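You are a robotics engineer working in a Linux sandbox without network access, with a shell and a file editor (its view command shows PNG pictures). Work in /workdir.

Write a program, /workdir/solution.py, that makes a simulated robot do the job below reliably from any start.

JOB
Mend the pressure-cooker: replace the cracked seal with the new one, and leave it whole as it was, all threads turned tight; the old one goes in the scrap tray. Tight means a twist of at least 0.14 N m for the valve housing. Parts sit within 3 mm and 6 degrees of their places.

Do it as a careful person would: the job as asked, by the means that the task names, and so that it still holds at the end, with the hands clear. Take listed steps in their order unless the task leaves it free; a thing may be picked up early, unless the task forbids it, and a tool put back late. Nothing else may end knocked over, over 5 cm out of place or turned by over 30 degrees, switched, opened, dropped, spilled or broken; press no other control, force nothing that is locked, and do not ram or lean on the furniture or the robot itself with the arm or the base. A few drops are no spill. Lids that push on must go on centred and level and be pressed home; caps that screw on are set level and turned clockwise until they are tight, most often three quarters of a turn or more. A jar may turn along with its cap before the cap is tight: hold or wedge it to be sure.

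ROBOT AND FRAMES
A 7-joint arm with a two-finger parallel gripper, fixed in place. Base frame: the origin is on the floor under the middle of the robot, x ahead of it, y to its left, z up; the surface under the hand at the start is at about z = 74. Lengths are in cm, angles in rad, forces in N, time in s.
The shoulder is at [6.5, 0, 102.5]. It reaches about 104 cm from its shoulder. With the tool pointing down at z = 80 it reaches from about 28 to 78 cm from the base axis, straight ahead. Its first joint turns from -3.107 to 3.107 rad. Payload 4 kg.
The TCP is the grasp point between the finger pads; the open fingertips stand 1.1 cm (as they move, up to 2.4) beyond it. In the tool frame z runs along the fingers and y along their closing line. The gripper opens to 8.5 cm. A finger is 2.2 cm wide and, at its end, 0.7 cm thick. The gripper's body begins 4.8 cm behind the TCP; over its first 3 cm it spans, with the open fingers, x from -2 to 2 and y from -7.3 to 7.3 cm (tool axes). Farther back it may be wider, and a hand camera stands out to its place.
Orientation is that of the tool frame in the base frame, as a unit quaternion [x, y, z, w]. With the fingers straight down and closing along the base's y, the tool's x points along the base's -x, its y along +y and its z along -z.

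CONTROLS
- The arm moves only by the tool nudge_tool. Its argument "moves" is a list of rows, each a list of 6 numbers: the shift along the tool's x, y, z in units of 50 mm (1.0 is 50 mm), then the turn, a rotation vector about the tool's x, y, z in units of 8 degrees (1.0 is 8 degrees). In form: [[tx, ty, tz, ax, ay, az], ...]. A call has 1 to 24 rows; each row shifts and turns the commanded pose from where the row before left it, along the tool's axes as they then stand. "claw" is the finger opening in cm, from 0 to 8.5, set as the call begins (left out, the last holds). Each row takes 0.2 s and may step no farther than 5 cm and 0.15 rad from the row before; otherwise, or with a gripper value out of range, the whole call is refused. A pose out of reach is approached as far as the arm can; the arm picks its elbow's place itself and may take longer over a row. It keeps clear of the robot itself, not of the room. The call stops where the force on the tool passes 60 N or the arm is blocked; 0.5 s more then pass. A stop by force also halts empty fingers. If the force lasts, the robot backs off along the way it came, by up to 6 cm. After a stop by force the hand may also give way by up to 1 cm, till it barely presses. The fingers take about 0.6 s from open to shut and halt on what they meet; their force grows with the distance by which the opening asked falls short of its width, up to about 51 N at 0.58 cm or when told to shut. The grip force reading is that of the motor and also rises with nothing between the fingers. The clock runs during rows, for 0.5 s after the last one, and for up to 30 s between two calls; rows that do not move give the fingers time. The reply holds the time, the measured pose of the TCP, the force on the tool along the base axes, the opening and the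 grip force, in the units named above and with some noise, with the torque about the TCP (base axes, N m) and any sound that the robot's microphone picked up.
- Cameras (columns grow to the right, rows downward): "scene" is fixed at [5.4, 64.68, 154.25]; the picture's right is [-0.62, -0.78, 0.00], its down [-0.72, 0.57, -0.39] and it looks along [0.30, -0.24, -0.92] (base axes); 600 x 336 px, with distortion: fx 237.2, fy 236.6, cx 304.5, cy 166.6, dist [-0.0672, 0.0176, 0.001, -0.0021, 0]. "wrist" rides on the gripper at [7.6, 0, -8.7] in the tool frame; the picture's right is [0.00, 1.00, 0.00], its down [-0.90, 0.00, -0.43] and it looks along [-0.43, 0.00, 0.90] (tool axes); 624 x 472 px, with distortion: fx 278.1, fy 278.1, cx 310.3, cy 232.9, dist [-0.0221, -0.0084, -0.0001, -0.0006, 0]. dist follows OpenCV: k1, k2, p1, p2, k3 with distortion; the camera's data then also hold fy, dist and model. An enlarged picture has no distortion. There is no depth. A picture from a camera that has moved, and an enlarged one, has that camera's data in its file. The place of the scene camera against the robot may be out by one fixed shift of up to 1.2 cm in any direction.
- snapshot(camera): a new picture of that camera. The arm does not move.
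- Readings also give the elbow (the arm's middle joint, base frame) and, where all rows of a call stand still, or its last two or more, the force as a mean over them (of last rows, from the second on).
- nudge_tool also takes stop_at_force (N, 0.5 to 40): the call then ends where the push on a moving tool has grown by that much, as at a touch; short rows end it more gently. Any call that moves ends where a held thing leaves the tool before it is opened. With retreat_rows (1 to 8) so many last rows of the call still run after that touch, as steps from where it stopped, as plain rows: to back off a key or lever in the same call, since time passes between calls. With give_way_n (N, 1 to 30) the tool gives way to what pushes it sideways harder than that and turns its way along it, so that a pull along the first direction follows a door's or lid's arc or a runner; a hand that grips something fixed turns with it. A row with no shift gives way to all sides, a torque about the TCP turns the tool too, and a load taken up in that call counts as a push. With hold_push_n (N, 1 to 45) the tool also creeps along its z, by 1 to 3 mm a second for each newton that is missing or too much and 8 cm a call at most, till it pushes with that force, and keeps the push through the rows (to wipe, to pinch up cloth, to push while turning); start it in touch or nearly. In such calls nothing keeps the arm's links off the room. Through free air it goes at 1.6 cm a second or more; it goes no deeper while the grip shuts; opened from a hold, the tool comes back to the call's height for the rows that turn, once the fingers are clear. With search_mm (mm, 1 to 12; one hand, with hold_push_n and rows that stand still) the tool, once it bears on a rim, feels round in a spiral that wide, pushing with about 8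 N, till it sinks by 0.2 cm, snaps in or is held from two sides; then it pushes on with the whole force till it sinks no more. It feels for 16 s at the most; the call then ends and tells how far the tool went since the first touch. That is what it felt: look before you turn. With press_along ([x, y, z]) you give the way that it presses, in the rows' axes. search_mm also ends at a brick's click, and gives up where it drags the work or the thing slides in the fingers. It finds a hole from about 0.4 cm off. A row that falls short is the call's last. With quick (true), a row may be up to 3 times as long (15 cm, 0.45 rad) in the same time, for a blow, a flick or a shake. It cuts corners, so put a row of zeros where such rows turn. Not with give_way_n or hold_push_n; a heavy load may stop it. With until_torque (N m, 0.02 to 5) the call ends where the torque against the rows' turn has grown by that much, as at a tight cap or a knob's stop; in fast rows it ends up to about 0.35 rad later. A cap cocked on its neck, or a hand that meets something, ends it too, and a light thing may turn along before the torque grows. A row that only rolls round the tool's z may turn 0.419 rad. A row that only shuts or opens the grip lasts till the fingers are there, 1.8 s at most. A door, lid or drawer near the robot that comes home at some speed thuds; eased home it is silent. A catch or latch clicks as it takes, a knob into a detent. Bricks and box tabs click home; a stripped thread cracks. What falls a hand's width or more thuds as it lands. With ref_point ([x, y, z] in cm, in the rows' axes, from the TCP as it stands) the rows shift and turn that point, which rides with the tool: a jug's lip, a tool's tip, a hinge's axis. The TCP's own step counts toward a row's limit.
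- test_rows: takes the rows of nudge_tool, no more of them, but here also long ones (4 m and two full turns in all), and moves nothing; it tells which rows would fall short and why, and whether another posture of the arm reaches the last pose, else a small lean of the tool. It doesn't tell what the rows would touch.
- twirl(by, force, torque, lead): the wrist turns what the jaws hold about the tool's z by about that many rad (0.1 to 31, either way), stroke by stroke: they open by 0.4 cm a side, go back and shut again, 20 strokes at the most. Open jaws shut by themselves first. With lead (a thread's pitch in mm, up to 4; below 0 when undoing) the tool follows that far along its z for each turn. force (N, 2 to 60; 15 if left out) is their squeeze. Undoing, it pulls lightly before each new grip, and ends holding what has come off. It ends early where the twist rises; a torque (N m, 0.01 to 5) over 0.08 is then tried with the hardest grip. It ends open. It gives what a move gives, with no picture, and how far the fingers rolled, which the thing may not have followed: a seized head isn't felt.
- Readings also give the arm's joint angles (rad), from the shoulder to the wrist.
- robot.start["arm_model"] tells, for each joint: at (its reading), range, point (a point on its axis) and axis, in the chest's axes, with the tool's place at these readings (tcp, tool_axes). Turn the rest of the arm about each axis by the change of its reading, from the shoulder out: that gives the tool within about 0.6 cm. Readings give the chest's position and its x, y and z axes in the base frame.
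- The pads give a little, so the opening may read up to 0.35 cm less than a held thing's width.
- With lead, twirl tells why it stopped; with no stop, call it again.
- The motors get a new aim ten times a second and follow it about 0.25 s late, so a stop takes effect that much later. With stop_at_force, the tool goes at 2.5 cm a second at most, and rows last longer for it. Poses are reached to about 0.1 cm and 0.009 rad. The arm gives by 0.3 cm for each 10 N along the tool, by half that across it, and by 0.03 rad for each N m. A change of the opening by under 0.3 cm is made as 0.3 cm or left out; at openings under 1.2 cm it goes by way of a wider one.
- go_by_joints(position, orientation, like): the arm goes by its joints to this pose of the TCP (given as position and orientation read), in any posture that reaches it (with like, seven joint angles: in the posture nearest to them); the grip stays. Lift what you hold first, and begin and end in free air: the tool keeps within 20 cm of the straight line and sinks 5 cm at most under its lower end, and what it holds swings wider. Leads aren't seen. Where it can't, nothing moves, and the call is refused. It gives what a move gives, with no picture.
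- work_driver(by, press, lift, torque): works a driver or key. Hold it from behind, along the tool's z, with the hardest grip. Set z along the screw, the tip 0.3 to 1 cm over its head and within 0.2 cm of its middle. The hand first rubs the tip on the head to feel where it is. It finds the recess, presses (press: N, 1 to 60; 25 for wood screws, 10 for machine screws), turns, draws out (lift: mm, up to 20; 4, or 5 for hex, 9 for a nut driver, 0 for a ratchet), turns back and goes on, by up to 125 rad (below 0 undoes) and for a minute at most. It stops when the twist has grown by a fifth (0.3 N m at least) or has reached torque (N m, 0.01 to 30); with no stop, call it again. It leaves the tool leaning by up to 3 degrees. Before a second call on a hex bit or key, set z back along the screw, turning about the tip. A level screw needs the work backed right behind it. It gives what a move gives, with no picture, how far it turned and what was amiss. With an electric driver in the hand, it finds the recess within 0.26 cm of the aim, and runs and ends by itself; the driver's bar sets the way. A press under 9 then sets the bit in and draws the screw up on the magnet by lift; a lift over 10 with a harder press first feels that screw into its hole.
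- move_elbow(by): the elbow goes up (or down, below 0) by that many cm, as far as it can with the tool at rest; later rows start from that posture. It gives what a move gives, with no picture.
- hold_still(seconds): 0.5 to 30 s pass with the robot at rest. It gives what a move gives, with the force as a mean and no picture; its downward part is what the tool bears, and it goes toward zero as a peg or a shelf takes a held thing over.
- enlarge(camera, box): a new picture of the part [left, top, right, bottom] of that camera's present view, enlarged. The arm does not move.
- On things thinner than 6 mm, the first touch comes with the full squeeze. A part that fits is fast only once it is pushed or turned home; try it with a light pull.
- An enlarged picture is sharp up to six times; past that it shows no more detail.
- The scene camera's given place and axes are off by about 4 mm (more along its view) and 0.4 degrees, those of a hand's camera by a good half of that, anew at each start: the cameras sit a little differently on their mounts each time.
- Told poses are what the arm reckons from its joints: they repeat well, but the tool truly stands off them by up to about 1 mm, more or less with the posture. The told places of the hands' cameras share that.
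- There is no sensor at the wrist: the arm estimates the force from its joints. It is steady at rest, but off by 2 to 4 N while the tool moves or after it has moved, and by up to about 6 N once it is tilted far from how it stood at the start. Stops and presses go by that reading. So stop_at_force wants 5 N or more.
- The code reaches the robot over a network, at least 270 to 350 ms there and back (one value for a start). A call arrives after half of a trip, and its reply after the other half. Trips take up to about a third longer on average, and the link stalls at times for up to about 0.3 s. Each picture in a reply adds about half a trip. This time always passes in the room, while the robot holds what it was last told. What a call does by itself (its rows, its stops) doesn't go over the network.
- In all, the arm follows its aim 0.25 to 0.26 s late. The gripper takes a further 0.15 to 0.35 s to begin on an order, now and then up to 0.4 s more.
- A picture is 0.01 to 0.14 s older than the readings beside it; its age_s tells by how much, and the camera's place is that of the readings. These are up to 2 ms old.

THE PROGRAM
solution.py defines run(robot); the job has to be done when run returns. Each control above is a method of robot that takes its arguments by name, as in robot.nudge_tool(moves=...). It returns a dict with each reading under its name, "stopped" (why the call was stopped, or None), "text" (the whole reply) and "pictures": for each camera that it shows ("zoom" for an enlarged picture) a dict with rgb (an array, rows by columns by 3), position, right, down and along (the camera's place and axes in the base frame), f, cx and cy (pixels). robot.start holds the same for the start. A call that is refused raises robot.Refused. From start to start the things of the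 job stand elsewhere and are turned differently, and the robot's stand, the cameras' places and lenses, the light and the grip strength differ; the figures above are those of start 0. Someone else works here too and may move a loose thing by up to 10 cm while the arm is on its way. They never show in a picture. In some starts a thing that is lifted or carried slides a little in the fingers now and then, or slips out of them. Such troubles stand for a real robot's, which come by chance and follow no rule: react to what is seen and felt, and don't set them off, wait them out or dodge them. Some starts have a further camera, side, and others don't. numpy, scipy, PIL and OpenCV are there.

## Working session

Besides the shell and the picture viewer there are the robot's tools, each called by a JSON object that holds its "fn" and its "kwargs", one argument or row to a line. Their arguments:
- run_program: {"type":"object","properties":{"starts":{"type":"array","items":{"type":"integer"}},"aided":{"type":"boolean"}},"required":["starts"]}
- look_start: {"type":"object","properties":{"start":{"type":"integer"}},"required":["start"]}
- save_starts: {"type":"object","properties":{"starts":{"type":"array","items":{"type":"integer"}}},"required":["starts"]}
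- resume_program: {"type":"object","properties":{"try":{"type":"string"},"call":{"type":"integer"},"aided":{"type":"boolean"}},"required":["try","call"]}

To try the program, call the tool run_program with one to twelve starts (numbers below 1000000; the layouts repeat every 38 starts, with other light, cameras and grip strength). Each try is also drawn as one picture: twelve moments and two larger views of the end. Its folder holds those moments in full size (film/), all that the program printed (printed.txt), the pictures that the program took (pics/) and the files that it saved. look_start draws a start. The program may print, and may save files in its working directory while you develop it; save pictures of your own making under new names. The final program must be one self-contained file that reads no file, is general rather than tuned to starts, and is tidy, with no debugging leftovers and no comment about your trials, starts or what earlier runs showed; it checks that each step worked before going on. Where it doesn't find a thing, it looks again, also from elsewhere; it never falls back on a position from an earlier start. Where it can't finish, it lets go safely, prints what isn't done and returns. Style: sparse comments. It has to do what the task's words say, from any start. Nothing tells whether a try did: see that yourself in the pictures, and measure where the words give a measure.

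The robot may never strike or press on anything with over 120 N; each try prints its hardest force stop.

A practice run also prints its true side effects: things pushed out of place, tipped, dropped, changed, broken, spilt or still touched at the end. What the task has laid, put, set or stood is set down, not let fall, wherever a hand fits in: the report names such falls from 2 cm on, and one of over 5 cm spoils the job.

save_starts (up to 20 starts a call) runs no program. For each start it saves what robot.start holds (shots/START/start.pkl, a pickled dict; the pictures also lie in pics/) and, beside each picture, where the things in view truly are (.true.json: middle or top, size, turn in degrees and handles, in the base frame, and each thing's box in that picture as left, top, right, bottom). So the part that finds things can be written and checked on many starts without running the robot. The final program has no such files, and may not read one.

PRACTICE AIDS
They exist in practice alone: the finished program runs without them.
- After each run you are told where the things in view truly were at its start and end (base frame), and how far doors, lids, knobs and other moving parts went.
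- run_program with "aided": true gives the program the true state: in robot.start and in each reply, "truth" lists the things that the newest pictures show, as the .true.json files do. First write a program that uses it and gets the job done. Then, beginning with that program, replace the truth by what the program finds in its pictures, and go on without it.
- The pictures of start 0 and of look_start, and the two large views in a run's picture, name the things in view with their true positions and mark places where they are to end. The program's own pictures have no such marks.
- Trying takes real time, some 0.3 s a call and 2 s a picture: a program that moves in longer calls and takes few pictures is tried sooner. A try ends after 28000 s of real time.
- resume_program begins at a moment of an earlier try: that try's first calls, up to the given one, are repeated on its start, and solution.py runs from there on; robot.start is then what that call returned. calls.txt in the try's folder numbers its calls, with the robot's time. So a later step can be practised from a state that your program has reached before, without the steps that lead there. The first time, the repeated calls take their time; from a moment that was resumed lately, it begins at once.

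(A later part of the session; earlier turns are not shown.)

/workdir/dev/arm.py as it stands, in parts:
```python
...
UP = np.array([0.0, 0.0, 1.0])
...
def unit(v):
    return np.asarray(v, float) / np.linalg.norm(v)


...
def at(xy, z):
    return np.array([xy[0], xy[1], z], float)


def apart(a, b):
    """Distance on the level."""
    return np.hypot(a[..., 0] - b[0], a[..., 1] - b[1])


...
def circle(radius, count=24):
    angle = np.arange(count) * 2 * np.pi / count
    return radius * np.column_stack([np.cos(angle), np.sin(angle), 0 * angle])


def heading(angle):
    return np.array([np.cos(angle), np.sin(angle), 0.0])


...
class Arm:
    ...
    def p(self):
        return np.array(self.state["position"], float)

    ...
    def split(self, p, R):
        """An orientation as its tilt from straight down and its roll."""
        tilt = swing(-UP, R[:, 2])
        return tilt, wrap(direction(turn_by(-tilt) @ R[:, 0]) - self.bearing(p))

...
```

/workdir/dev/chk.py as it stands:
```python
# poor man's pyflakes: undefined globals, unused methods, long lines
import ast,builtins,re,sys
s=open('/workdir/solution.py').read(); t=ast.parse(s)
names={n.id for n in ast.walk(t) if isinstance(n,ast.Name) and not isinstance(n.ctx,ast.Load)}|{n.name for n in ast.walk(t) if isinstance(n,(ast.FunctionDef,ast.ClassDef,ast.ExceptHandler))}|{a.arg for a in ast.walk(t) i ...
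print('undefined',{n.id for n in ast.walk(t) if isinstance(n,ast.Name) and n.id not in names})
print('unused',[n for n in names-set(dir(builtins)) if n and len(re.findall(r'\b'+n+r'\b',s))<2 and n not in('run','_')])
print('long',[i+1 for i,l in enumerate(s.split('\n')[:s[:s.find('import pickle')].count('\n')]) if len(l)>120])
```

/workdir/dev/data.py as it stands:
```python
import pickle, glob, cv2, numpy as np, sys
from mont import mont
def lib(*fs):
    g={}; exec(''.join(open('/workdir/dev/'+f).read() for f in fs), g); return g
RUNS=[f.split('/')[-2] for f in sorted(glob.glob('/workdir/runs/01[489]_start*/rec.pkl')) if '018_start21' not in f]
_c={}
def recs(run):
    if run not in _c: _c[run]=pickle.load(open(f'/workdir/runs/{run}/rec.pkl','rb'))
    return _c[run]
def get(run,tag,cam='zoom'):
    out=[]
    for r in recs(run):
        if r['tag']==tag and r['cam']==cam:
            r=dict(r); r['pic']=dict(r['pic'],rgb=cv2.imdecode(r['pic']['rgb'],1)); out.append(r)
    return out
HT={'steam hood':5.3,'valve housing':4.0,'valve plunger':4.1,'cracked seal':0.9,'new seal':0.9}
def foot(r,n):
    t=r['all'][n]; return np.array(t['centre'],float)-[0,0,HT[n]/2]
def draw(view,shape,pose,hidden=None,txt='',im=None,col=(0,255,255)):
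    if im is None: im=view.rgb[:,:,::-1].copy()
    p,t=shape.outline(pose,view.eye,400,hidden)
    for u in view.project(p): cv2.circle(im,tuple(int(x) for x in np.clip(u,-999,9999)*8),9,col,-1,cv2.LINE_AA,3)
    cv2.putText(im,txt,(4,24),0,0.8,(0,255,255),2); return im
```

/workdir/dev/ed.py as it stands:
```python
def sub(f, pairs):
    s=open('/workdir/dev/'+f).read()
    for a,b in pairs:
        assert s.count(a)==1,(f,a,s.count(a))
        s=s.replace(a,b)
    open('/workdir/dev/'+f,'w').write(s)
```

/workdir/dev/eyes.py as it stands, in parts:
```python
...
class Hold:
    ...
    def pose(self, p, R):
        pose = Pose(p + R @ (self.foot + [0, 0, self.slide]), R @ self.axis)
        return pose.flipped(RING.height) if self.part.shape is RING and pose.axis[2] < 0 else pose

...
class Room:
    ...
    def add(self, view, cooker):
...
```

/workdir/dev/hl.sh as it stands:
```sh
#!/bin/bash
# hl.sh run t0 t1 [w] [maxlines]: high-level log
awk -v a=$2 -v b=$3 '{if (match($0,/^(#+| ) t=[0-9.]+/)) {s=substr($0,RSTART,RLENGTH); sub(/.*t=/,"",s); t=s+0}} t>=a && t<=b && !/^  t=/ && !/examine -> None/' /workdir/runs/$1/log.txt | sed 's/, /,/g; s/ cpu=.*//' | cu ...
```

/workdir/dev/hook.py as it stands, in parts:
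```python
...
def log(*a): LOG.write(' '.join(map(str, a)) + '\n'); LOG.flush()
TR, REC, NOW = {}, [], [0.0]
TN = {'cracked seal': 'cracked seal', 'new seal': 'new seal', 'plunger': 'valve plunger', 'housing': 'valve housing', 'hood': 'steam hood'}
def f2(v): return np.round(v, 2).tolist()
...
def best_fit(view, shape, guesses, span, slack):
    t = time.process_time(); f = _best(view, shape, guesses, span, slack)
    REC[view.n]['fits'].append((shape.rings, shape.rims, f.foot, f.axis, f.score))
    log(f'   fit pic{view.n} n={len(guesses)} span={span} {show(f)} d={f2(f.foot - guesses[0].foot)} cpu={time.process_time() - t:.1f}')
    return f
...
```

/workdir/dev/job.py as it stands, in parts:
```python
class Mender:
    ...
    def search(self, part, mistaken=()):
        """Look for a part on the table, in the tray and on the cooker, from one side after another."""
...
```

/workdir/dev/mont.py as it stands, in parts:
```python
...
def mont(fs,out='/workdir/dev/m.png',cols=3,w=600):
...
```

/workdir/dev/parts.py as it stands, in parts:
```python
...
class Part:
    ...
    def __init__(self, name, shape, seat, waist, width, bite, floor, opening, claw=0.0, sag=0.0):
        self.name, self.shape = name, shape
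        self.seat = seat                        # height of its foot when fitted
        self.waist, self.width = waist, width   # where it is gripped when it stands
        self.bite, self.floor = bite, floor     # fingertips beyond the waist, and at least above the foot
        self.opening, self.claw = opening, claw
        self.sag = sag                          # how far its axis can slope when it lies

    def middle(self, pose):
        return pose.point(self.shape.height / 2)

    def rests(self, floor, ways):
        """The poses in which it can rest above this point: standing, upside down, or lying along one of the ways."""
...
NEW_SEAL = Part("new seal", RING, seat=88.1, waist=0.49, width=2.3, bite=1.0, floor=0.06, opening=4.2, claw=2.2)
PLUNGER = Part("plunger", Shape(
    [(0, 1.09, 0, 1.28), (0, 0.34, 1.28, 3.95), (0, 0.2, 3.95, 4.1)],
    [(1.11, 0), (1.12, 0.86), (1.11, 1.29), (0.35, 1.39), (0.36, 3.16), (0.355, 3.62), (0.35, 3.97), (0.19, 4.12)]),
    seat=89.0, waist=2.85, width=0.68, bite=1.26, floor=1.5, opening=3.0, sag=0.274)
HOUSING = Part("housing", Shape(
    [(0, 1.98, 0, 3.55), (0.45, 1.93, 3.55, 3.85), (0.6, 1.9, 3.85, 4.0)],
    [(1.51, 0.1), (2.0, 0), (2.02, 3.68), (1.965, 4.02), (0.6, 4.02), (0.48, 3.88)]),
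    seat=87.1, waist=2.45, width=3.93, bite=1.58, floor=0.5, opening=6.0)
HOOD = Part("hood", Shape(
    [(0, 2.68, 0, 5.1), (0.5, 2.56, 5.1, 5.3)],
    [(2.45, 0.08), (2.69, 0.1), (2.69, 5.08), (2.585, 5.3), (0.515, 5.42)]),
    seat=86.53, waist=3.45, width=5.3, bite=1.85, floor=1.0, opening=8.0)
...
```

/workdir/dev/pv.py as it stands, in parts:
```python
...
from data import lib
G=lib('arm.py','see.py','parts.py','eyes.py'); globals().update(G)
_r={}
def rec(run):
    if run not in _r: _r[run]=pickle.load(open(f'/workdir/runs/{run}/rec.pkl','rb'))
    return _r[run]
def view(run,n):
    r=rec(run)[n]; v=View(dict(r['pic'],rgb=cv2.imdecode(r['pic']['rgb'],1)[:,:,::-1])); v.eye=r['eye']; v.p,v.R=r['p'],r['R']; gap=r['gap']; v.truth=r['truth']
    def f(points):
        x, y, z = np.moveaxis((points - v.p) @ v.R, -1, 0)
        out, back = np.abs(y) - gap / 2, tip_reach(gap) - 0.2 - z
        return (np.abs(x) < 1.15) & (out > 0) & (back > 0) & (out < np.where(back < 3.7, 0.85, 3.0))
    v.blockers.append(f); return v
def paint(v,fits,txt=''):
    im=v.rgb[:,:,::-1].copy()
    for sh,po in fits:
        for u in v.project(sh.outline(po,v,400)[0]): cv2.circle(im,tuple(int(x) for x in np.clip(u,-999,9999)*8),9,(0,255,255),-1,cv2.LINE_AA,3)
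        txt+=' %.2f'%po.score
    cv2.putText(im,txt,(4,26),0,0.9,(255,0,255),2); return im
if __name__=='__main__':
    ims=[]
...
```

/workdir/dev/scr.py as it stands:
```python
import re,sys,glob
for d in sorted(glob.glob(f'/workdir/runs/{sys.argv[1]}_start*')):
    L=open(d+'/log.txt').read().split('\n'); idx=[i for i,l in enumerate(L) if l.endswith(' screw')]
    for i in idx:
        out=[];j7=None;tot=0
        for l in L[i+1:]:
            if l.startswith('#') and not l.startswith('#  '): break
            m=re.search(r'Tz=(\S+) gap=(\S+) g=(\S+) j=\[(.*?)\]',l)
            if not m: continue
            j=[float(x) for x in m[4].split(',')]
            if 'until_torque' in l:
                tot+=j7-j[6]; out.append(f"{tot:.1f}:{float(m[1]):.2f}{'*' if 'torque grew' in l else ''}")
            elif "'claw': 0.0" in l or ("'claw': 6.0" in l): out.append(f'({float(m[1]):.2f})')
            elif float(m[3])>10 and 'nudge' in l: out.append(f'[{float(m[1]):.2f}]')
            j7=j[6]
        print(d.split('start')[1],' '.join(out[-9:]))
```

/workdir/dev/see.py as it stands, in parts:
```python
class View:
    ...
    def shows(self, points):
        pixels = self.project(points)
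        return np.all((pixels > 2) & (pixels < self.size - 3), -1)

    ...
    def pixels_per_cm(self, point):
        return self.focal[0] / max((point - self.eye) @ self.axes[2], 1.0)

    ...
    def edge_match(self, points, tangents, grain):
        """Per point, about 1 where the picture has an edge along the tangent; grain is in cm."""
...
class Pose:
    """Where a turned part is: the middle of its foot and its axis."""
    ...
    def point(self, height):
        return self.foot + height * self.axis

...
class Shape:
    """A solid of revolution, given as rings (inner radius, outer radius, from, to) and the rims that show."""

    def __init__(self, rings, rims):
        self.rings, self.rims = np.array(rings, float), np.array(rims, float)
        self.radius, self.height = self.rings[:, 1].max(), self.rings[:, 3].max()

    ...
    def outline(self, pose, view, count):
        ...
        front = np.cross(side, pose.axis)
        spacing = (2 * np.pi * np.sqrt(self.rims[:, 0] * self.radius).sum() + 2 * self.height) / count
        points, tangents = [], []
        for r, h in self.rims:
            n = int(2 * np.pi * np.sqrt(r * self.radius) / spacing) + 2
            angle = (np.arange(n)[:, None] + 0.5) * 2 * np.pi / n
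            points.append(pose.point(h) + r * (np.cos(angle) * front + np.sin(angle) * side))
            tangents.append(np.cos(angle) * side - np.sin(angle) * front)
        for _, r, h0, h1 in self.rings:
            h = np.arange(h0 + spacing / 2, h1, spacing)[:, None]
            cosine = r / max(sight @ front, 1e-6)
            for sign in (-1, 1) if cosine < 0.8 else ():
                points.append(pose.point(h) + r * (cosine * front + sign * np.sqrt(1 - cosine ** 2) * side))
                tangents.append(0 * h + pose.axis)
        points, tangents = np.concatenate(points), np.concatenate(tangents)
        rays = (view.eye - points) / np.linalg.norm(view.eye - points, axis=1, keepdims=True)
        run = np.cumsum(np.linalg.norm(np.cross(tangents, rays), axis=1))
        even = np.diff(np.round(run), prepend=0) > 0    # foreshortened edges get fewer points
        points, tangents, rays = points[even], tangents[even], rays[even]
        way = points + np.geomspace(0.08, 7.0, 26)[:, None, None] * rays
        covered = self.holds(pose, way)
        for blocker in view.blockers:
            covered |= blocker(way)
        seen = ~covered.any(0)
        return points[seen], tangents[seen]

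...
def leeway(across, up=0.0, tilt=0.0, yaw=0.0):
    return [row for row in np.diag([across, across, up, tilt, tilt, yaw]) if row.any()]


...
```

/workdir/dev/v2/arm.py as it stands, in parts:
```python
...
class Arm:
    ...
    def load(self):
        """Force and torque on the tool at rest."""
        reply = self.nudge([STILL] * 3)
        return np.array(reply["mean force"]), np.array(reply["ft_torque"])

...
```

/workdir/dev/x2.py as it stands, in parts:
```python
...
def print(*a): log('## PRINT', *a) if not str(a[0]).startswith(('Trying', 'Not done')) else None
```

```bash
cd /workdir/dev
cat > sd.sh <<'E'
#!/bin/bash
# compact drop-test summary
for d in /workdir/runs/$1_start*; do echo "${d##*start}: $(grep -E '^## ' $d/log.txt | sed -E 's/^## //; s/TROUBLE in //; s/ at \[.*//; s/is not between the fingers/NB/; s/does not show clearly/NC/; s/is not to be seen/NS/; s/something is in the way of/WAY/; s/the arm met something/MET/; s/has slipped out/SLIP/; s/the fingers missed/MISS/; s/\.[0-9]( |$)/ /; s/the (hood|housing|plunger|new seal) ?//; s/t=//; s/STOOD/OK/; s/ tilt=0//; s/DROP/|D/; s/til[0-9]*//' | cut -c1-40 | awk '{k=$0; sub(/^[0-9]+ /,"",k); if(k==p){n++}else{if(n)printf "x%d",n+1; printf ";%s",$0; n=0}; p=k}' | cut -c1-${2:-600})"; done
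E
chmod +x sd.sh; ./sd.sh 029
```

```text
0: ;|D plunger 260 ;OK 102s ;|D plunger 378 ;OK 13s ;|D housing 416 ;451 take: WAY ;566 put_down: SLIP;OK 261s ;|D housing 695 ;796 find: METx5;892 take: MET;912 take: WAY ;928 find: MET;FAILED housing MET;|D hood 963 ;OK 207s ;FAILED hood SLIP;|D new seal 1207 ;OK 32s ;END 1246 
1: ;|D plunger 261 ;440 search: NSx8;FAILED plunger NS;|D housing 1968 ;OK 46s ;|D housing 2032 ;2096 put_down: SLIPx2;2239 find: NCx6;FAILED housing NC;|D hood 2749 ;2881 find: NC;2933 take: MISS ;3027 find: NCx6;FAILED hood NC;3378 take: MISS ;FAILED new seal MISS ;END 3390 
10: ;|D plunger 259 ;OK 31s ;|D plunger 308 ;468 search: NSx8;FAILED plunger NS;|D housing 2438 ;2490 find: NCx8;FAILED housing NC;|D hood 2768 ;2859 find: NC;OK 183s ;|D hood 2972 ;OK 124s ;3113 take: SLIP;FAILED new seal SLIP;END 3137 
11: ;|D plunger 261 ;OK 97s ;|D plunger 376 ;OK 11s ;|D housing 414 ;446 find: the arm fell short;468 take: NB;489 take: WAY x2;532 find: the arm fell short;554 take: NB;OK 267s ;|D housing 700 ;786 take: MISS ;843 find: NC;871 take: NB;949 find: NCx5;FAILED housing NC;1331 take: WAY ;FAILED hood WAY ;|D new seal 1359 ;OK 14s ;END 1381 
2: ;|D plunger 255 ;OK 32s ;|D plunger 305 ;OK 107s ;|D housing 436 ;500 take: WAY ;524 take: NB;550 take: WAY ;576 take: NB;590 find: MET;OK 242s ;|D housing 696 ;781 take: WAY x2;OK 196s ;|D hood 918 ;OK 108s ;|D hood 1046 ;1198 find: NCx2;1506 grasp: is out of reachx6;FAILED hood is out of reach;|D new seal 1544 ;OK 33s ;END 1584 
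3: ;|D plunger 253 ;395 search: NS;OK 312s ;|D plunger 582 ;OK 6s ;|D housing 611 ;761 find: NC;793 take: MISS ;991 find: NCx6;FAILED housing NC;|D hood 1615 ;OK 100s ;|D hood 1734 ;OK 99s ;|D new seal 1856 ;1894 take: MISS ;OK 118s ;END 1981 
4: ;233 put_down: SLIP;|D plunger 258 ;OK 71s ;|D plunger 347 ;OK 169s ;|D housing 541 ;575 take: NB;635 take: WAY x2;709 put_down: SLIP;OK 245s ;FAILED housing SLIP;|D hood 828 ;902 find: NCx2;OK 256s ;FAILED hood SLIP;|D new seal 1124 ;1151 find: the arm fell short;OK 83s ;END 1215 
6: ;|D plunger 272 ;OK 43s ;|D plunger 335 ;346 find: METx5;628 search: NSx3;FAILED plunger NS;|D housing 1032 ;1069 find: the arm fell short;1153 find: NCx2;1224 take: NB;1265 take: MET;1291 take: WAY x2;1396 put_down: SLIP;FAILED housing SLIP;|D hood 1421 ;1490 find: NCx8;FAILED hood NC;|D new seal 1925 ;OK 30s ;END 1963 
8: ;|D plunger 265 ;400 search: NSx8;FAILED plunger NS;|D housing 1517 ;1582 find: NCx8;FAILED housing NC;|D hood 1883 ;OK 105s ;|D hood 2007 ;OK 117s ;|D new seal 2148 ;OK 30s ;END 2186 
9: ;|D plunger 276 ;OK 104s ;|D plunger 398 ;OK 197s ;|D housing 619 ;OK 88s ;|D housing 726 ;840 take: MISS ;892 find: NCx7;FAILED housing NC;|D hood 1315 ;OK 31s ;|D hood 1365 ;OK 104s ;|D new seal 1494 ;OK 64s ;END 1566 
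```

```bash
cd /workdir/dev; cat > fp.py <<'E'
# fp.py cols w part run:t0:t1:max ... -> pictures in time window where the part is near
from pv import *
TN={'hood':'steam hood','housing':'valve housing','plunger':'valve plunger','seal':'new seal'}
ims=[]
for a in sys.argv[4:]:
    run,t0,t1,mx=a.split(':'); run=run.replace('_','_start'); k=0
    for n,r in enumerate(rec(run)):
        t=r['truth'].get(TN[sys.argv[3]])
        if float(t0)<=r['t']<=float(t1) and r['fits'] and t and k<int(mx):
            v=view(run,n)
            if v.shows(np.array([t['centre']]))[0]:
                k+=1; ims.append(paint(v,[(Shape(f[0],f[1]),Pose(f[2],f[3],f[4])) for f in r['fits']],f"{run[9:]}:{n} t{r['t']:.0f} T{t['tilt']}"))
mont(ims,cols=int(sys.argv[1]),w=int(sys.argv[2]))
E
python3 fp.py 4 400 housing 029_10:2445:2490:4 029_8:1530:1582:4 029_9:845:892:4 029_3:930:991:4
```

```text
(no output)
```

View /workdir/dev/m.png

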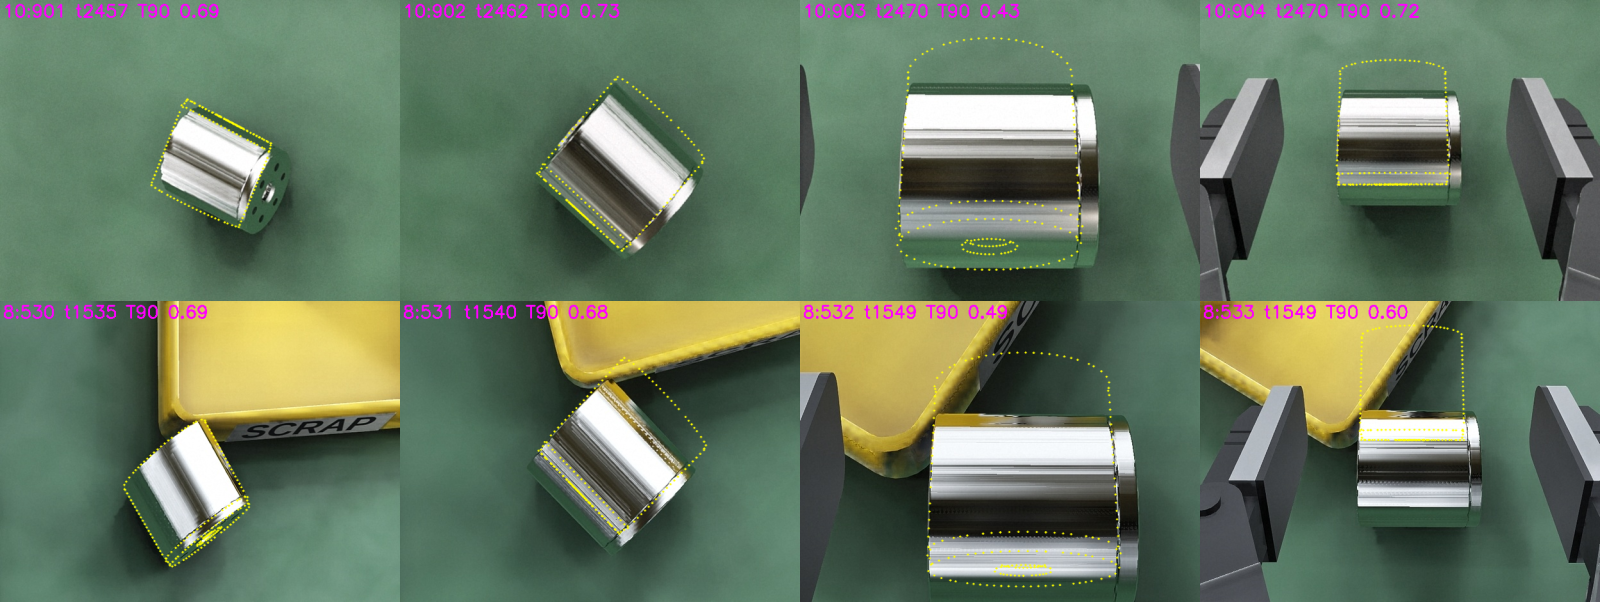

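```bash
cd /workdir/dev; cat > b4.py <<'E'
import pickle, numpy as np, sys, glob, os
from pv import *
import pv
from multiprocessing import Pool
NM={'steam hood':HOOD,'valve housing':HOUSING,'valve plunger':PLUNGER,'new seal':NEW_SEAL}
def collect():
    J=[]
    for d in sorted(glob.glob('/workdir/runs/02[789]_start*')):
        run=d.split('/')[-1]; R=rec(run); cnt={}
        for n,r in enumerate(R):
            for k in NM:
                t=r['truth'].get(k)
                if t and t.get('tilt',0)>80 and t['centre'][2]<77 and 0<=r['t']-t['t']<12 and r['fits'] and abs(r['fits'][0][0][:,1].max()-NM[k].shape.radius)<1e-6:
                    key=(k,round(t['tilt']/20),tuple(np.round(np.array(t['centre'])/2))); pk=tuple(np.round(r['p']/5))
                    S=cnt.setdefault(key,set())
                    if pk in S or len(S)>=3: continue
                    v=view(run,n)
                    if v.shows(np.array(t['centre'])+circle(NM[k].shape.radius)).all() and v.pixels_per_cm(np.array(t['centre']))>20:
                        S.add(pk); J.append((run,n,k,r))
        pv._r.clear()
    return J
def job(a):
    run,n,k,r=a; pv._r[run]={n:r}; v=view(run,n); part=NM[k]; t=v.truth[k]; c=np.array(t['centre'])
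    g=part.rests(at(c+0.7*heading(n),74),circle(1.0,20))
    f=best_fit(v,part.shape,g,2.0,leeway(0.15,0.2,0.08,0.1))
    m=part.middle(f); m=v.eye+(m-v.eye)*(c[2]-v.eye[2])/(m[2]-v.eye[2])
    ok=apart(m,c)<0.55 and abs(np.degrees(f.tilt)-t['tilt'])<25
    if ok and part is HOUSING and t['tilt']<130:
        s=unit(np.cross(f.axis,UP)); P=np.array([part.middle(f)+a*f.axis+b*s+1.8*unit(v.eye-c) for a in np.linspace(-1,1,9) for b in np.linspace(-.8,.8,9)])
        ok=v.edge_match(P,0*P+f.axis,0.04).mean()>0
    return (run,n,k,t['tilt'],ok,f)[:5]+(f.foot,f.axis,f.score)
if __name__=='__main__':
    if not os.path.exists('odd2.pkl'): pickle.dump(collect(),open('odd2.pkl','wb'))
    J=[j for j in pickle.load(open('odd2.pkl','rb')) if len(sys.argv)<2 or sys.argv[1] in j[2]]
    with Pool(2) as p: O=p.map(job,J)
    pickle.dump(O,open('odd2r.pkl','wb'))
    for k in NM:
        for lo,hi in ((60,130),(130,181)):
            S=[o for o in O if o[2]==k and lo<o[3]<=hi]
            if S:
                g=[o[7] for o in S if o[4]]; b=[o[7] for o in S if not o[4]]
                print(k,lo,f'ok {len(g)}/{len(S)}','score',np.round(np.percentile(g or [0],[0,10,50,90]),2),'bad',np.round(np.percentile(b or [0],[10,50,90]),2))
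E
time python3 b4.py
```

```text
steam hood 60 ok 48/55 score [0.5  0.67 0.85 0.98] bad [0.54 0.57 0.63]
steam hood 130 ok 5/6 score [0.89 0.91 0.95 1.06] bad [0.63 0.63 0.63]
valve housing 60 ok 25/75 score [0.3  0.63 0.73 0.87] bad [0.61 0.69 0.8 ]
valve housing 130 ok 15/17 score [0.69 0.71 0.76 0.84] bad [0.61 0.62 0.64]
valve plunger 60 ok 48/62 score [0.36 0.53 0.65 0.74] bad [0.29 0.34 0.45]
new seal 60 ok 9/9 score [0.67 0.69 0.85 1.07] bad [0. 0. 0.]
new seal 130 ok 0/5 score [0. 0. 0. 0.] bad [1.06 1.1  1.12]
real	1m39.598s
user	3m10.285s
sys	0m0.693s
```

```bash
cd /workdir/dev; python3 - <<'E'
from ed import sub
sub('see.py',[("""        for _, r, h0, h1 in self.rings:
            h = np.arange(h0 + spacing / 2, h1, spacing)[:, None]
            cosine = r / max(sight @ front, 1e-6)
            for sign in (-1, 1) if cosine < 0.8 else ():
                points.append(pose.point(h) + r * (cosine * front + sign * np.sqrt(1 - cosine ** 2) * side))
                tangents.append(0 * h + pose.axis)
""","""        for _, r, h0, h1 in self.rings:
            h = np.arange(h0 + spacing / 2, h1, spacing)[:, None]
            cosine = r / max(sight @ front, 1e-6)
            angles = [np.arccos(cosine), -np.arccos(cosine)] if cosine < 0.8 else []
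            if self.chrome and abs(pose.axis[2]) < 0.5:
                angles += [-0.35, 0.0, 0.35]    # lying, it mirrors the room in stripes
            for angle in angles:
                points.append(pose.point(h) + r * (np.cos(angle) * front + np.sin(angle) * side))
                tangents.append(0 * h + pose.axis)
"""),("""    def __init__(self, rings, rims):
        self.rings, self.rims = np.array(rings, float), np.array(rims, float)
""","""    def __init__(self, rings, rims, chrome=False):
        self.rings, self.rims, self.chrome = np.array(rings, float), np.array(rims, float), chrome
""")])
sub('parts.py',[("(0.6, 4.02), (0.48, 3.88)]),","(0.6, 4.02), (0.48, 3.88)], chrome=True),")])
E
python3 b4.py housing; cat > b5.py <<'E'
from pv import *
import pv
NM={'steam hood':HOOD,'valve housing':HOUSING,'valve plunger':PLUNGER,'new seal':NEW_SEAL}
J={j[:3]:j[3] for j in pickle.load(open('odd2.pkl','rb'))}; ims=[]
for o in pickle.load(open('odd2r.pkl','rb')):
    if not o[4] and sys.argv[1] in o[2]:
        pv._r[o[0]]={o[1]:J[o[:3]]}; ims.append(paint(view(o[0],o[1]),[(NM[o[2]].shape,Pose(*o[5:8]))],f'{o[0][1:3]}.{o[0][9:]}:{o[1]} T{o[3]}'))
k=int(sys.argv[2]); print(len(ims)); mont([ims[i] for i in np.unique(np.linspace(0,len(ims)-1,k).astype(int))],cols=5,w=320)
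E
python3 b5.py housing 15
```

```text
valve housing 60 ok 58/75 score [0.32 0.56 0.65 0.73] bad [0.57 0.68 0.76]
valve housing 130 ok 15/17 score [0.69 0.71 0.75 0.83] bad [0.6  0.62 0.64]
19
```

View /workdir/dev/m.png

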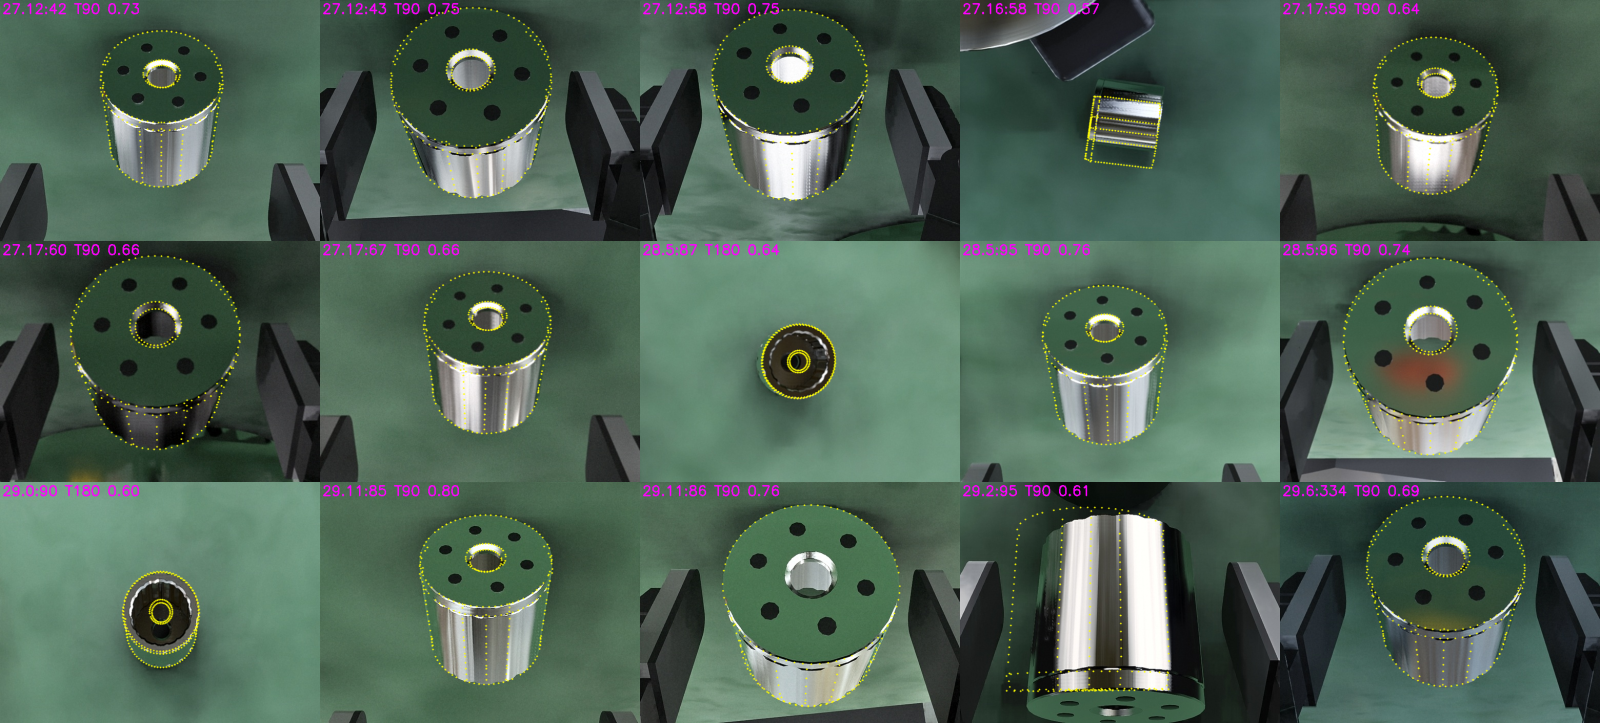

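```bash
cd /workdir/dev; python3 b4.py hood >/dev/null; python3 b5.py hood 8; cp m.png m1.png; python3 b4.py plunger > /dev/null; python3 b5.py plunger 10; python3 -c "
import cv2,numpy as np
cv2.imwrite('m.png',np.vstack([cv2.imread('m1.png'),cv2.imread('m.png')]))"; python3 - <<'E'
import glob,re
for d in sorted(glob.glob('/workdir/runs/029_start*')):
    L=open(d+'/log.txt').read().split('\n')
    for i,l in enumerate(L):
        if l.startswith('## t=') and ('in the way' in l or 'fell short' in l):
            g=[x for x in L[max(0,i-12):i] if 'grasp ->' in x][-1][13:]; p=[x for x in L[:i] if x.startswith('  t=')][-1]
            print(d.split('start')[1],l[5:9],l[-7:],g.replace(', ',',').replace('crowded','c').replace('ready','r'),re.search(r'p=\[.*?\] F=\[.*?\]',p)[0].replace(', ',','),(re.findall(r'joint \d at its end|too far|itself',p) or [''])[0])
E
```

```text
8
13
0 451. housing  [39.43,72.97,76.74] roll=-0.81 lean=1.05 w=4.0 r=0 c=0 p=[39.04,72.94,79.01] F=[-0.2,-0.7,1.0] 
0 912. housing  [38.02,37.62,77.51] roll=-0.72 lean=-0.30 w=4.0 r=0 c=1 p=[38.32,37.63,80.13] F=[3.1,-0.4,0.7] 
11 446. l short  [40.64,30.59,76.82] roll=0.41 lean=0.95 w=4.0 r=0 c=1 p=[40.1,29.02,87.6] F=[-0.8,0.7,3.0] 
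11 489. housing  [41.06,31.13,77.17] roll=-1.99 lean=-0.40 w=4.0 r=0 c=1 p=[41.56,31.1,79.79] F=[-0.6,1.6,4.8] 
11 516. housing  [41.82,31.05,76.74] roll=2.02 lean=1.05 w=4.0 r=0 c=1 p=[42.69,30.81,79.27] F=[0.4,0.6,2.7] 
11 532. l short  [40.65,30.65,76.82] roll=0.41 lean=0.95 w=4.0 r=0 c=1 p=[40.03,29.09,87.48] F=[-1.4,1.2,3.8] 
11 1331 he hood  [50.3,26.01,77.61] roll=0.00 lean=0.00 w=5.3 r=1 c=0 p=[50.41,26.45,79.08] F=[1.1,1.7,3.8] 
2 500. housing  [35.79,-51.42,76.58] roll=-1.87 lean=0.95 w=4.0 r=0 c=1 p=[36.47,-51.45,78.51] F=[0.2,-2.9,0.7] 
2 550. housing  [35.76,-51.43,76.58] roll=-1.87 lean=0.95 w=4.0 r=0 c=1 p=[36.19,-51.29,77.97] F=[-2.0,-1.9,4.1] 
2 781. housing  [38.43,-45.07,76.69] roll=-0.76 lean=0.80 w=4.0 r=0 c=1 p=[38.56,-44.18,80.01] F=[-1.8,-1.8,0.3] 
2 838. housing  [38.33,-45.88,76.9] roll=2.38 lean=-0.45 w=4.0 r=0 c=1 p=[39.0,-45.33,80.56] F=[1.2,-0.4,2.9] 
4 635. housing  [47.97,52.53,76.9] roll=-2.34 lean=-0.45 w=4.0 r=0 c=1 p=[48.18,52.57,77.76] F=[2.7,-0.2,0.0] 
4 661. housing  [47.3,53.04,76.99] roll=0.76 lean=-0.15 w=4.0 r=0 c=1 p=[47.45,53.14,78.45] F=[-0.1,-1.2,3.0] 
4 1151 l short  [29.01,37.42,76.29] roll=0.54 lean=1.05 w=2.6 r=0 c=0 p=[29.14,35.59,88.85] F=[0.7,1.9,-0.9] 
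6 1069 l short  [27.65,43.75,77.51] roll=0.75 lean=0.30 w=4.0 r=0 c=0 p=[27.03,43.21,84.89] F=[-8.9,-7.3,28.4] 
6 1291 housing  [10.23,44.56,76.97] roll=-2.00 lean=-0.25 w=4.0 r=0 c=1 p=[10.71,44.38,82.6] F=[0.7,-0.1,-1.3] 
6 1320 housing  [10.48,44.93,77.51] roll=2.73 lean=0.30 w=4.0 r=0 c=1 p=[10.62,45.13,79.23] F=[0.4,-1.8,-0.3] 
```

View /workdir/dev/m.png

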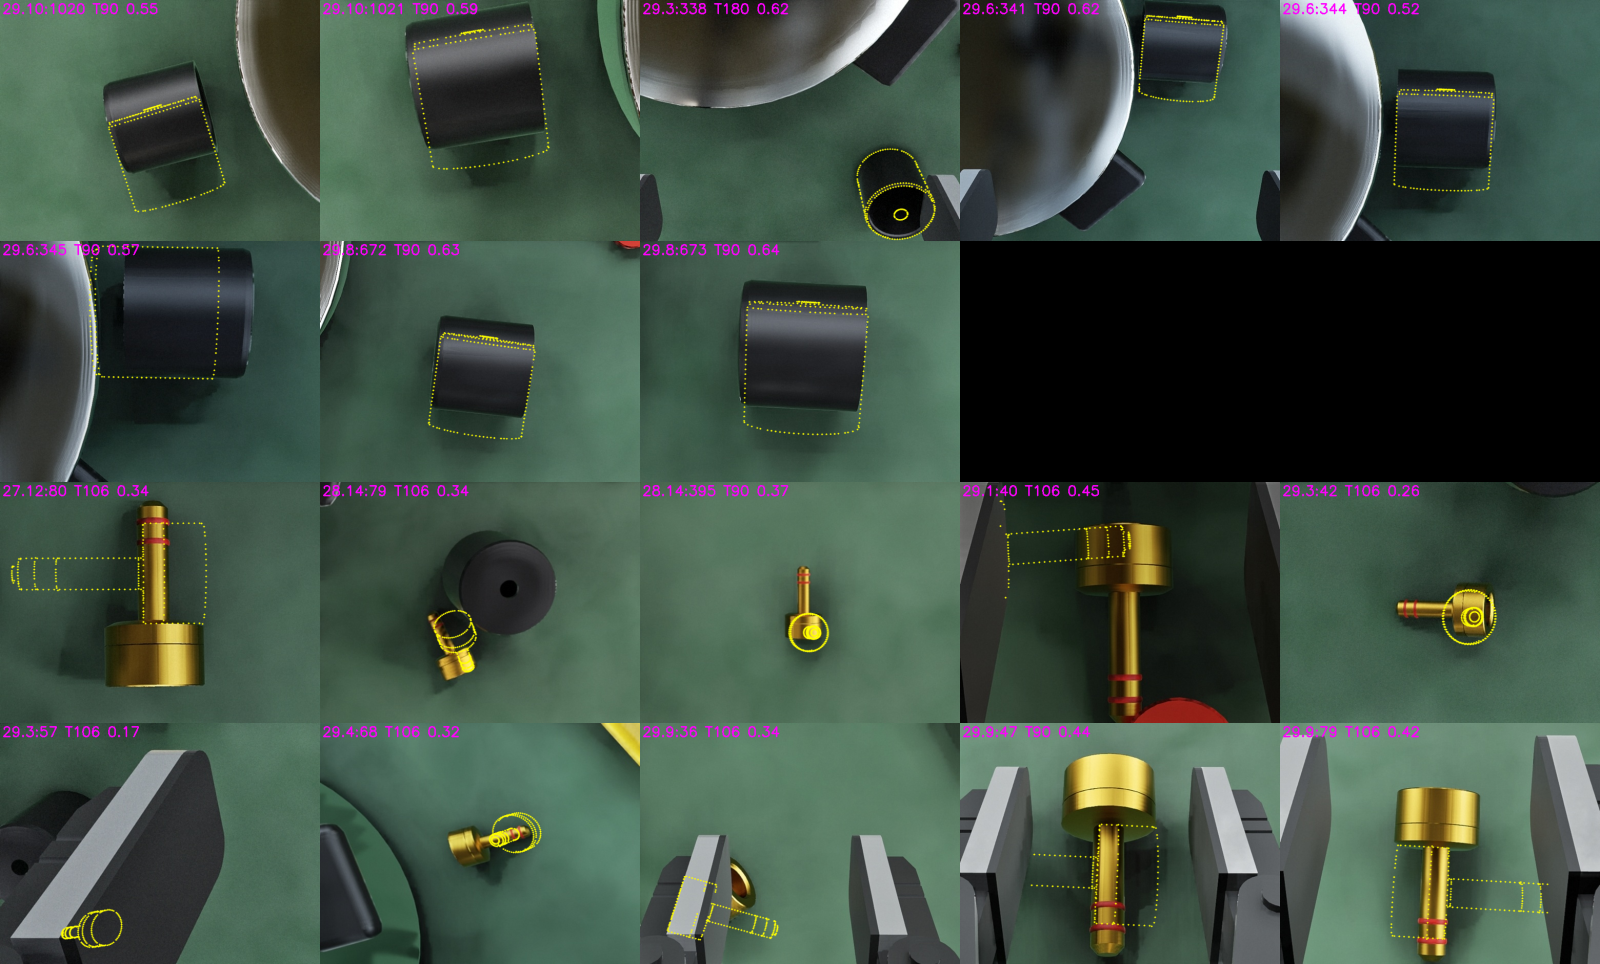

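```bash
cd /workdir/dev; python3 - <<'E'
from ed import sub
sub('see.py',[("rims, chrome=False):","rims, glossy=False):"),("self.chrome = np.array(rings, float), np.array(rims, float), chrome","self.glossy = np.array(rings, float), np.array(rims, float), glossy"),("self.chrome and","self.glossy and")])
sub('parts.py',[("chrome=True","glossy=True"),("(0.515, 5.42)]),","(0.515, 5.42)], glossy=True),"),("(0.19, 4.12)]),\n    seat","(0.19, 4.12)],\n    glossy=True),\n    seat")])
E
python3 b4.py hood; python3 b4.py plunger; grep -P '^  t=446' ../runs/029_start11/log.txt | grep -oP 'j=.*' | cut -c1-260; grep -P '^  t=1151' ../runs/029_start4/log.txt | grep -oP 'j=.*' | cut -c1-260;  grep -P '^  t=1069' ../runs/029_start6/log.txt | grep -oP 'j=.*' | cut -c1-260
```

```text
steam hood 60 ok 55/55 score [0.39 0.54 0.64 0.89] bad [0. 0. 0.]
steam hood 130 ok 5/6 score [0.89 0.91 0.95 1.06] bad [0.62 0.62 0.62]
valve plunger 60 ok 60/62 score [0.33 0.47 0.54 0.65] bad [0.2  0.27 0.34]
j=[0.37, 0.61, 0.16, 2.53, -2.2, 1.01, 3.06]  ['out of reach, approached as far as the arm can: row 4 (row 4: joint 4, 7 at its end (1 is at the shoulder); sh']
j=[0.72, 0.7, 0.5, 2.53, -1.87, 1.36, 3.06]  ['out of reach, approached as far as the arm can: row 4 (row 4: joint 4, 7 at its end (1 is at the shoulder); sh']
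j=[0.73, 0.58, -0.3, 1.88, -0.19, 0.53, 1.05]  
```

```bash
cd /workdir/dev; python3 - <<'E'
import glob,re,pickle
print([j['range'] for j in pickle.load(open('/workdir/shots/0/start.pkl','rb'))['arm_model']['joints']])
for d in sorted(glob.glob('/workdir/runs/029_start*')):
    out=[];f=0
    for l in open(d+'/log.txt'):
        m=re.match(r'  t=(\S+).*j=\[(.*?)\]',l)
        if m:
            j=[float(x) for x in m[2].split(',')]; g=abs(j[4])>2 or abs(j[2])>1.3
            if g and not f: t0=float(m[1]); j0=j
            if f and not g: out.append(f'{t0:.0f}-{float(m[1]):.0f}({j0[2]:.1f},{j0[4]:.1f})')
            f=g
    print(d.split('start')[1],' '.join(out)[:200],f)
E
for s in 6 8 10 1; do grep -A3 '## DROP plunger' ../runs/029_start$s/log.txt | grep DROP | tail -1; done; ./hl.sh 029_start6 335 360 120 12 | grep -v 'fit pic\|clear_aw\|back_off'; python3 - <<'E'
from pv import *
for run,ts in (('029_start1',(275,420)),('029_start9',(800,850,890)),('029_start3',(760,800,990)),('029_start0',(800,)),('029_start2',(1200,))):
    for t in ts:
        r=[r for r in rec(run) if r['t']<t][-1]; T=r['truth']
        print(run[9:],t,{k[-7:]:(T[k]['centre'],T[k]['tilt'],round(T[k]['t'])) for k in ('valve plunger','valve housing','steam hood') if k in T and (k=='valve plunger')==(run=='029_start1') and (k=='steam hood')==(run=='029_start2')})
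E
```

```text
## DROP plunger t=335.0 at [20.31, 42.65, 94.0]
## DROP plunger t=265.4 at [63.03, 28.16, 95.38]
## DROP plunger t=308.0 at [37.4, -37.86, 94.0]
## DROP plunger t=261.9 at [30.22, 34.26, 95.38]
## DROP plunger t=335.0 at [20.31,42.65,94.0]
# t=338.7 find plunger
#   grasp ->  [20.26,42.57,78.09] roll=0.00 lean=0.20 w=0.7 ready=1 crowded=1
## t=346.9 TROUBLE in find: the arm met something
# t=351.5 find plunger
#   grasp ->  [20.41,42.43,78.14] roll=0.80 lean=0.55 w=0.7 ready=1 crowded=1
1 275 {'plunger': ([39.1, 39.3, 74.8], 106, 271)}
1 420 {'plunger': ([39.1, 39.3, 74.8], 106, 396)}
9 800 {'housing': ([37.8, 44.3, 90.4], 9, 722)}
9 850 {'housing': ([37.8, 44.3, 90.4], 9, 722)}
9 890 {'housing': ([37.8, 44.3, 90.4], 9, 722)}
3 760 {'housing': ([69.3, 58.0, 76.0], 90, 756)}
3 800 {'housing': ([69.3, 58.0, 76.0], 90, 785)}
3 990 {'housing': ([69.3, 58.0, 76.0], 90, 980)}
0 800 {'housing': ([37.6, 37.7, 76.0], 90, 782)}
2 1200 {'am hood': ([63.2, -77.8, 76.7], 90, 1198)}Traceback (most recent call last):
  File "<stdin>", line 2, in <module>
KeyError: 'joints'
```

```bash
cd /workdir/dev; python3 - <<'E'
import glob,re,pickle
m=pickle.load(open('/workdir/shots/0/start.pkl','rb'))['arm_model']; print(re.findall(r"'range': (\[.*?\])",str(m)))
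for d in sorted(glob.glob('/workdir/runs/029_start*')):
    out=[];f=0
    for l in open(d+'/log.txt'):
        m=re.match(r'  t=(\S+).*j=\[(.*?)\]',l)
        if m:
            j=[float(x) for x in m[2].split(',')]; g=abs(j[4])>2 or abs(j[2])>1.3
            if g and not f: t0=float(m[1]); j0=j
            if f and not g: out.append(f'{t0:.0f}-{float(m[1]):.0f}({j0[2]:.1f},{j0[4]:.1f})')
            f=g
    print(d.split('start')[1],' '.join(out)[:200],f)
E
python3 fp.py 4 400 plunger 029_1:270:330:4; cp m.png m1.png; python3 - <<'E'
from pv import *
ims=[]
for run,t in (('029_start9',735),('029_start6',352),('029_start0',790),('029_start8',275)):
    R=rec(run); n=[n for n,r in enumerate(R) if r['t']>t and not r['fits'] and r['pic'].get('dist') is not None][0]
    ims.append(paint(view(run,n),[],f'{run[9:]}:{n} t{R[n]["t"]:.0f}'))
mont(ims,cols=4,w=400); cv2.imwrite('m.png',np.vstack([cv2.imread('m1.png'),cv2.imread('m.png')]))
E
```

```text
['[[-3.05433, 3.05433]']
0 1074-1115(-1.1,-2.4) 1131-1151(-1.0,-2.4) 1168-1192(-1.1,-2.4) 1204-1212(-1.2,-2.2) 1218-1229(-1.2,-2.3) False
1 2125-2149(0.4,-2.4) 2181-2192(0.7,-2.1) 2209-2220(0.6,-2.2) 2235-2250(0.5,-2.1) 2266-2277(0.5,-2.2) 2296-2302(0.5,-2.4) 2320-2333(0.5,-2.0) 2350-2354(0.3,-2.2) 2375-2385(0.3,-2.2) 2401-2411(0.4,-2.1)  False
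10  False
11 447-451(0.2,-2.2) 532-537(0.2,-2.2) False
2 1133-1167(1.4,-0.4) False
3 546-629(-0.8,2.8) False
4 1186-1204(1.0,-2.5) False
6 621-658(-1.4,0.2) False
8  False
9 1124-1295(-1.5,0.6) False
```

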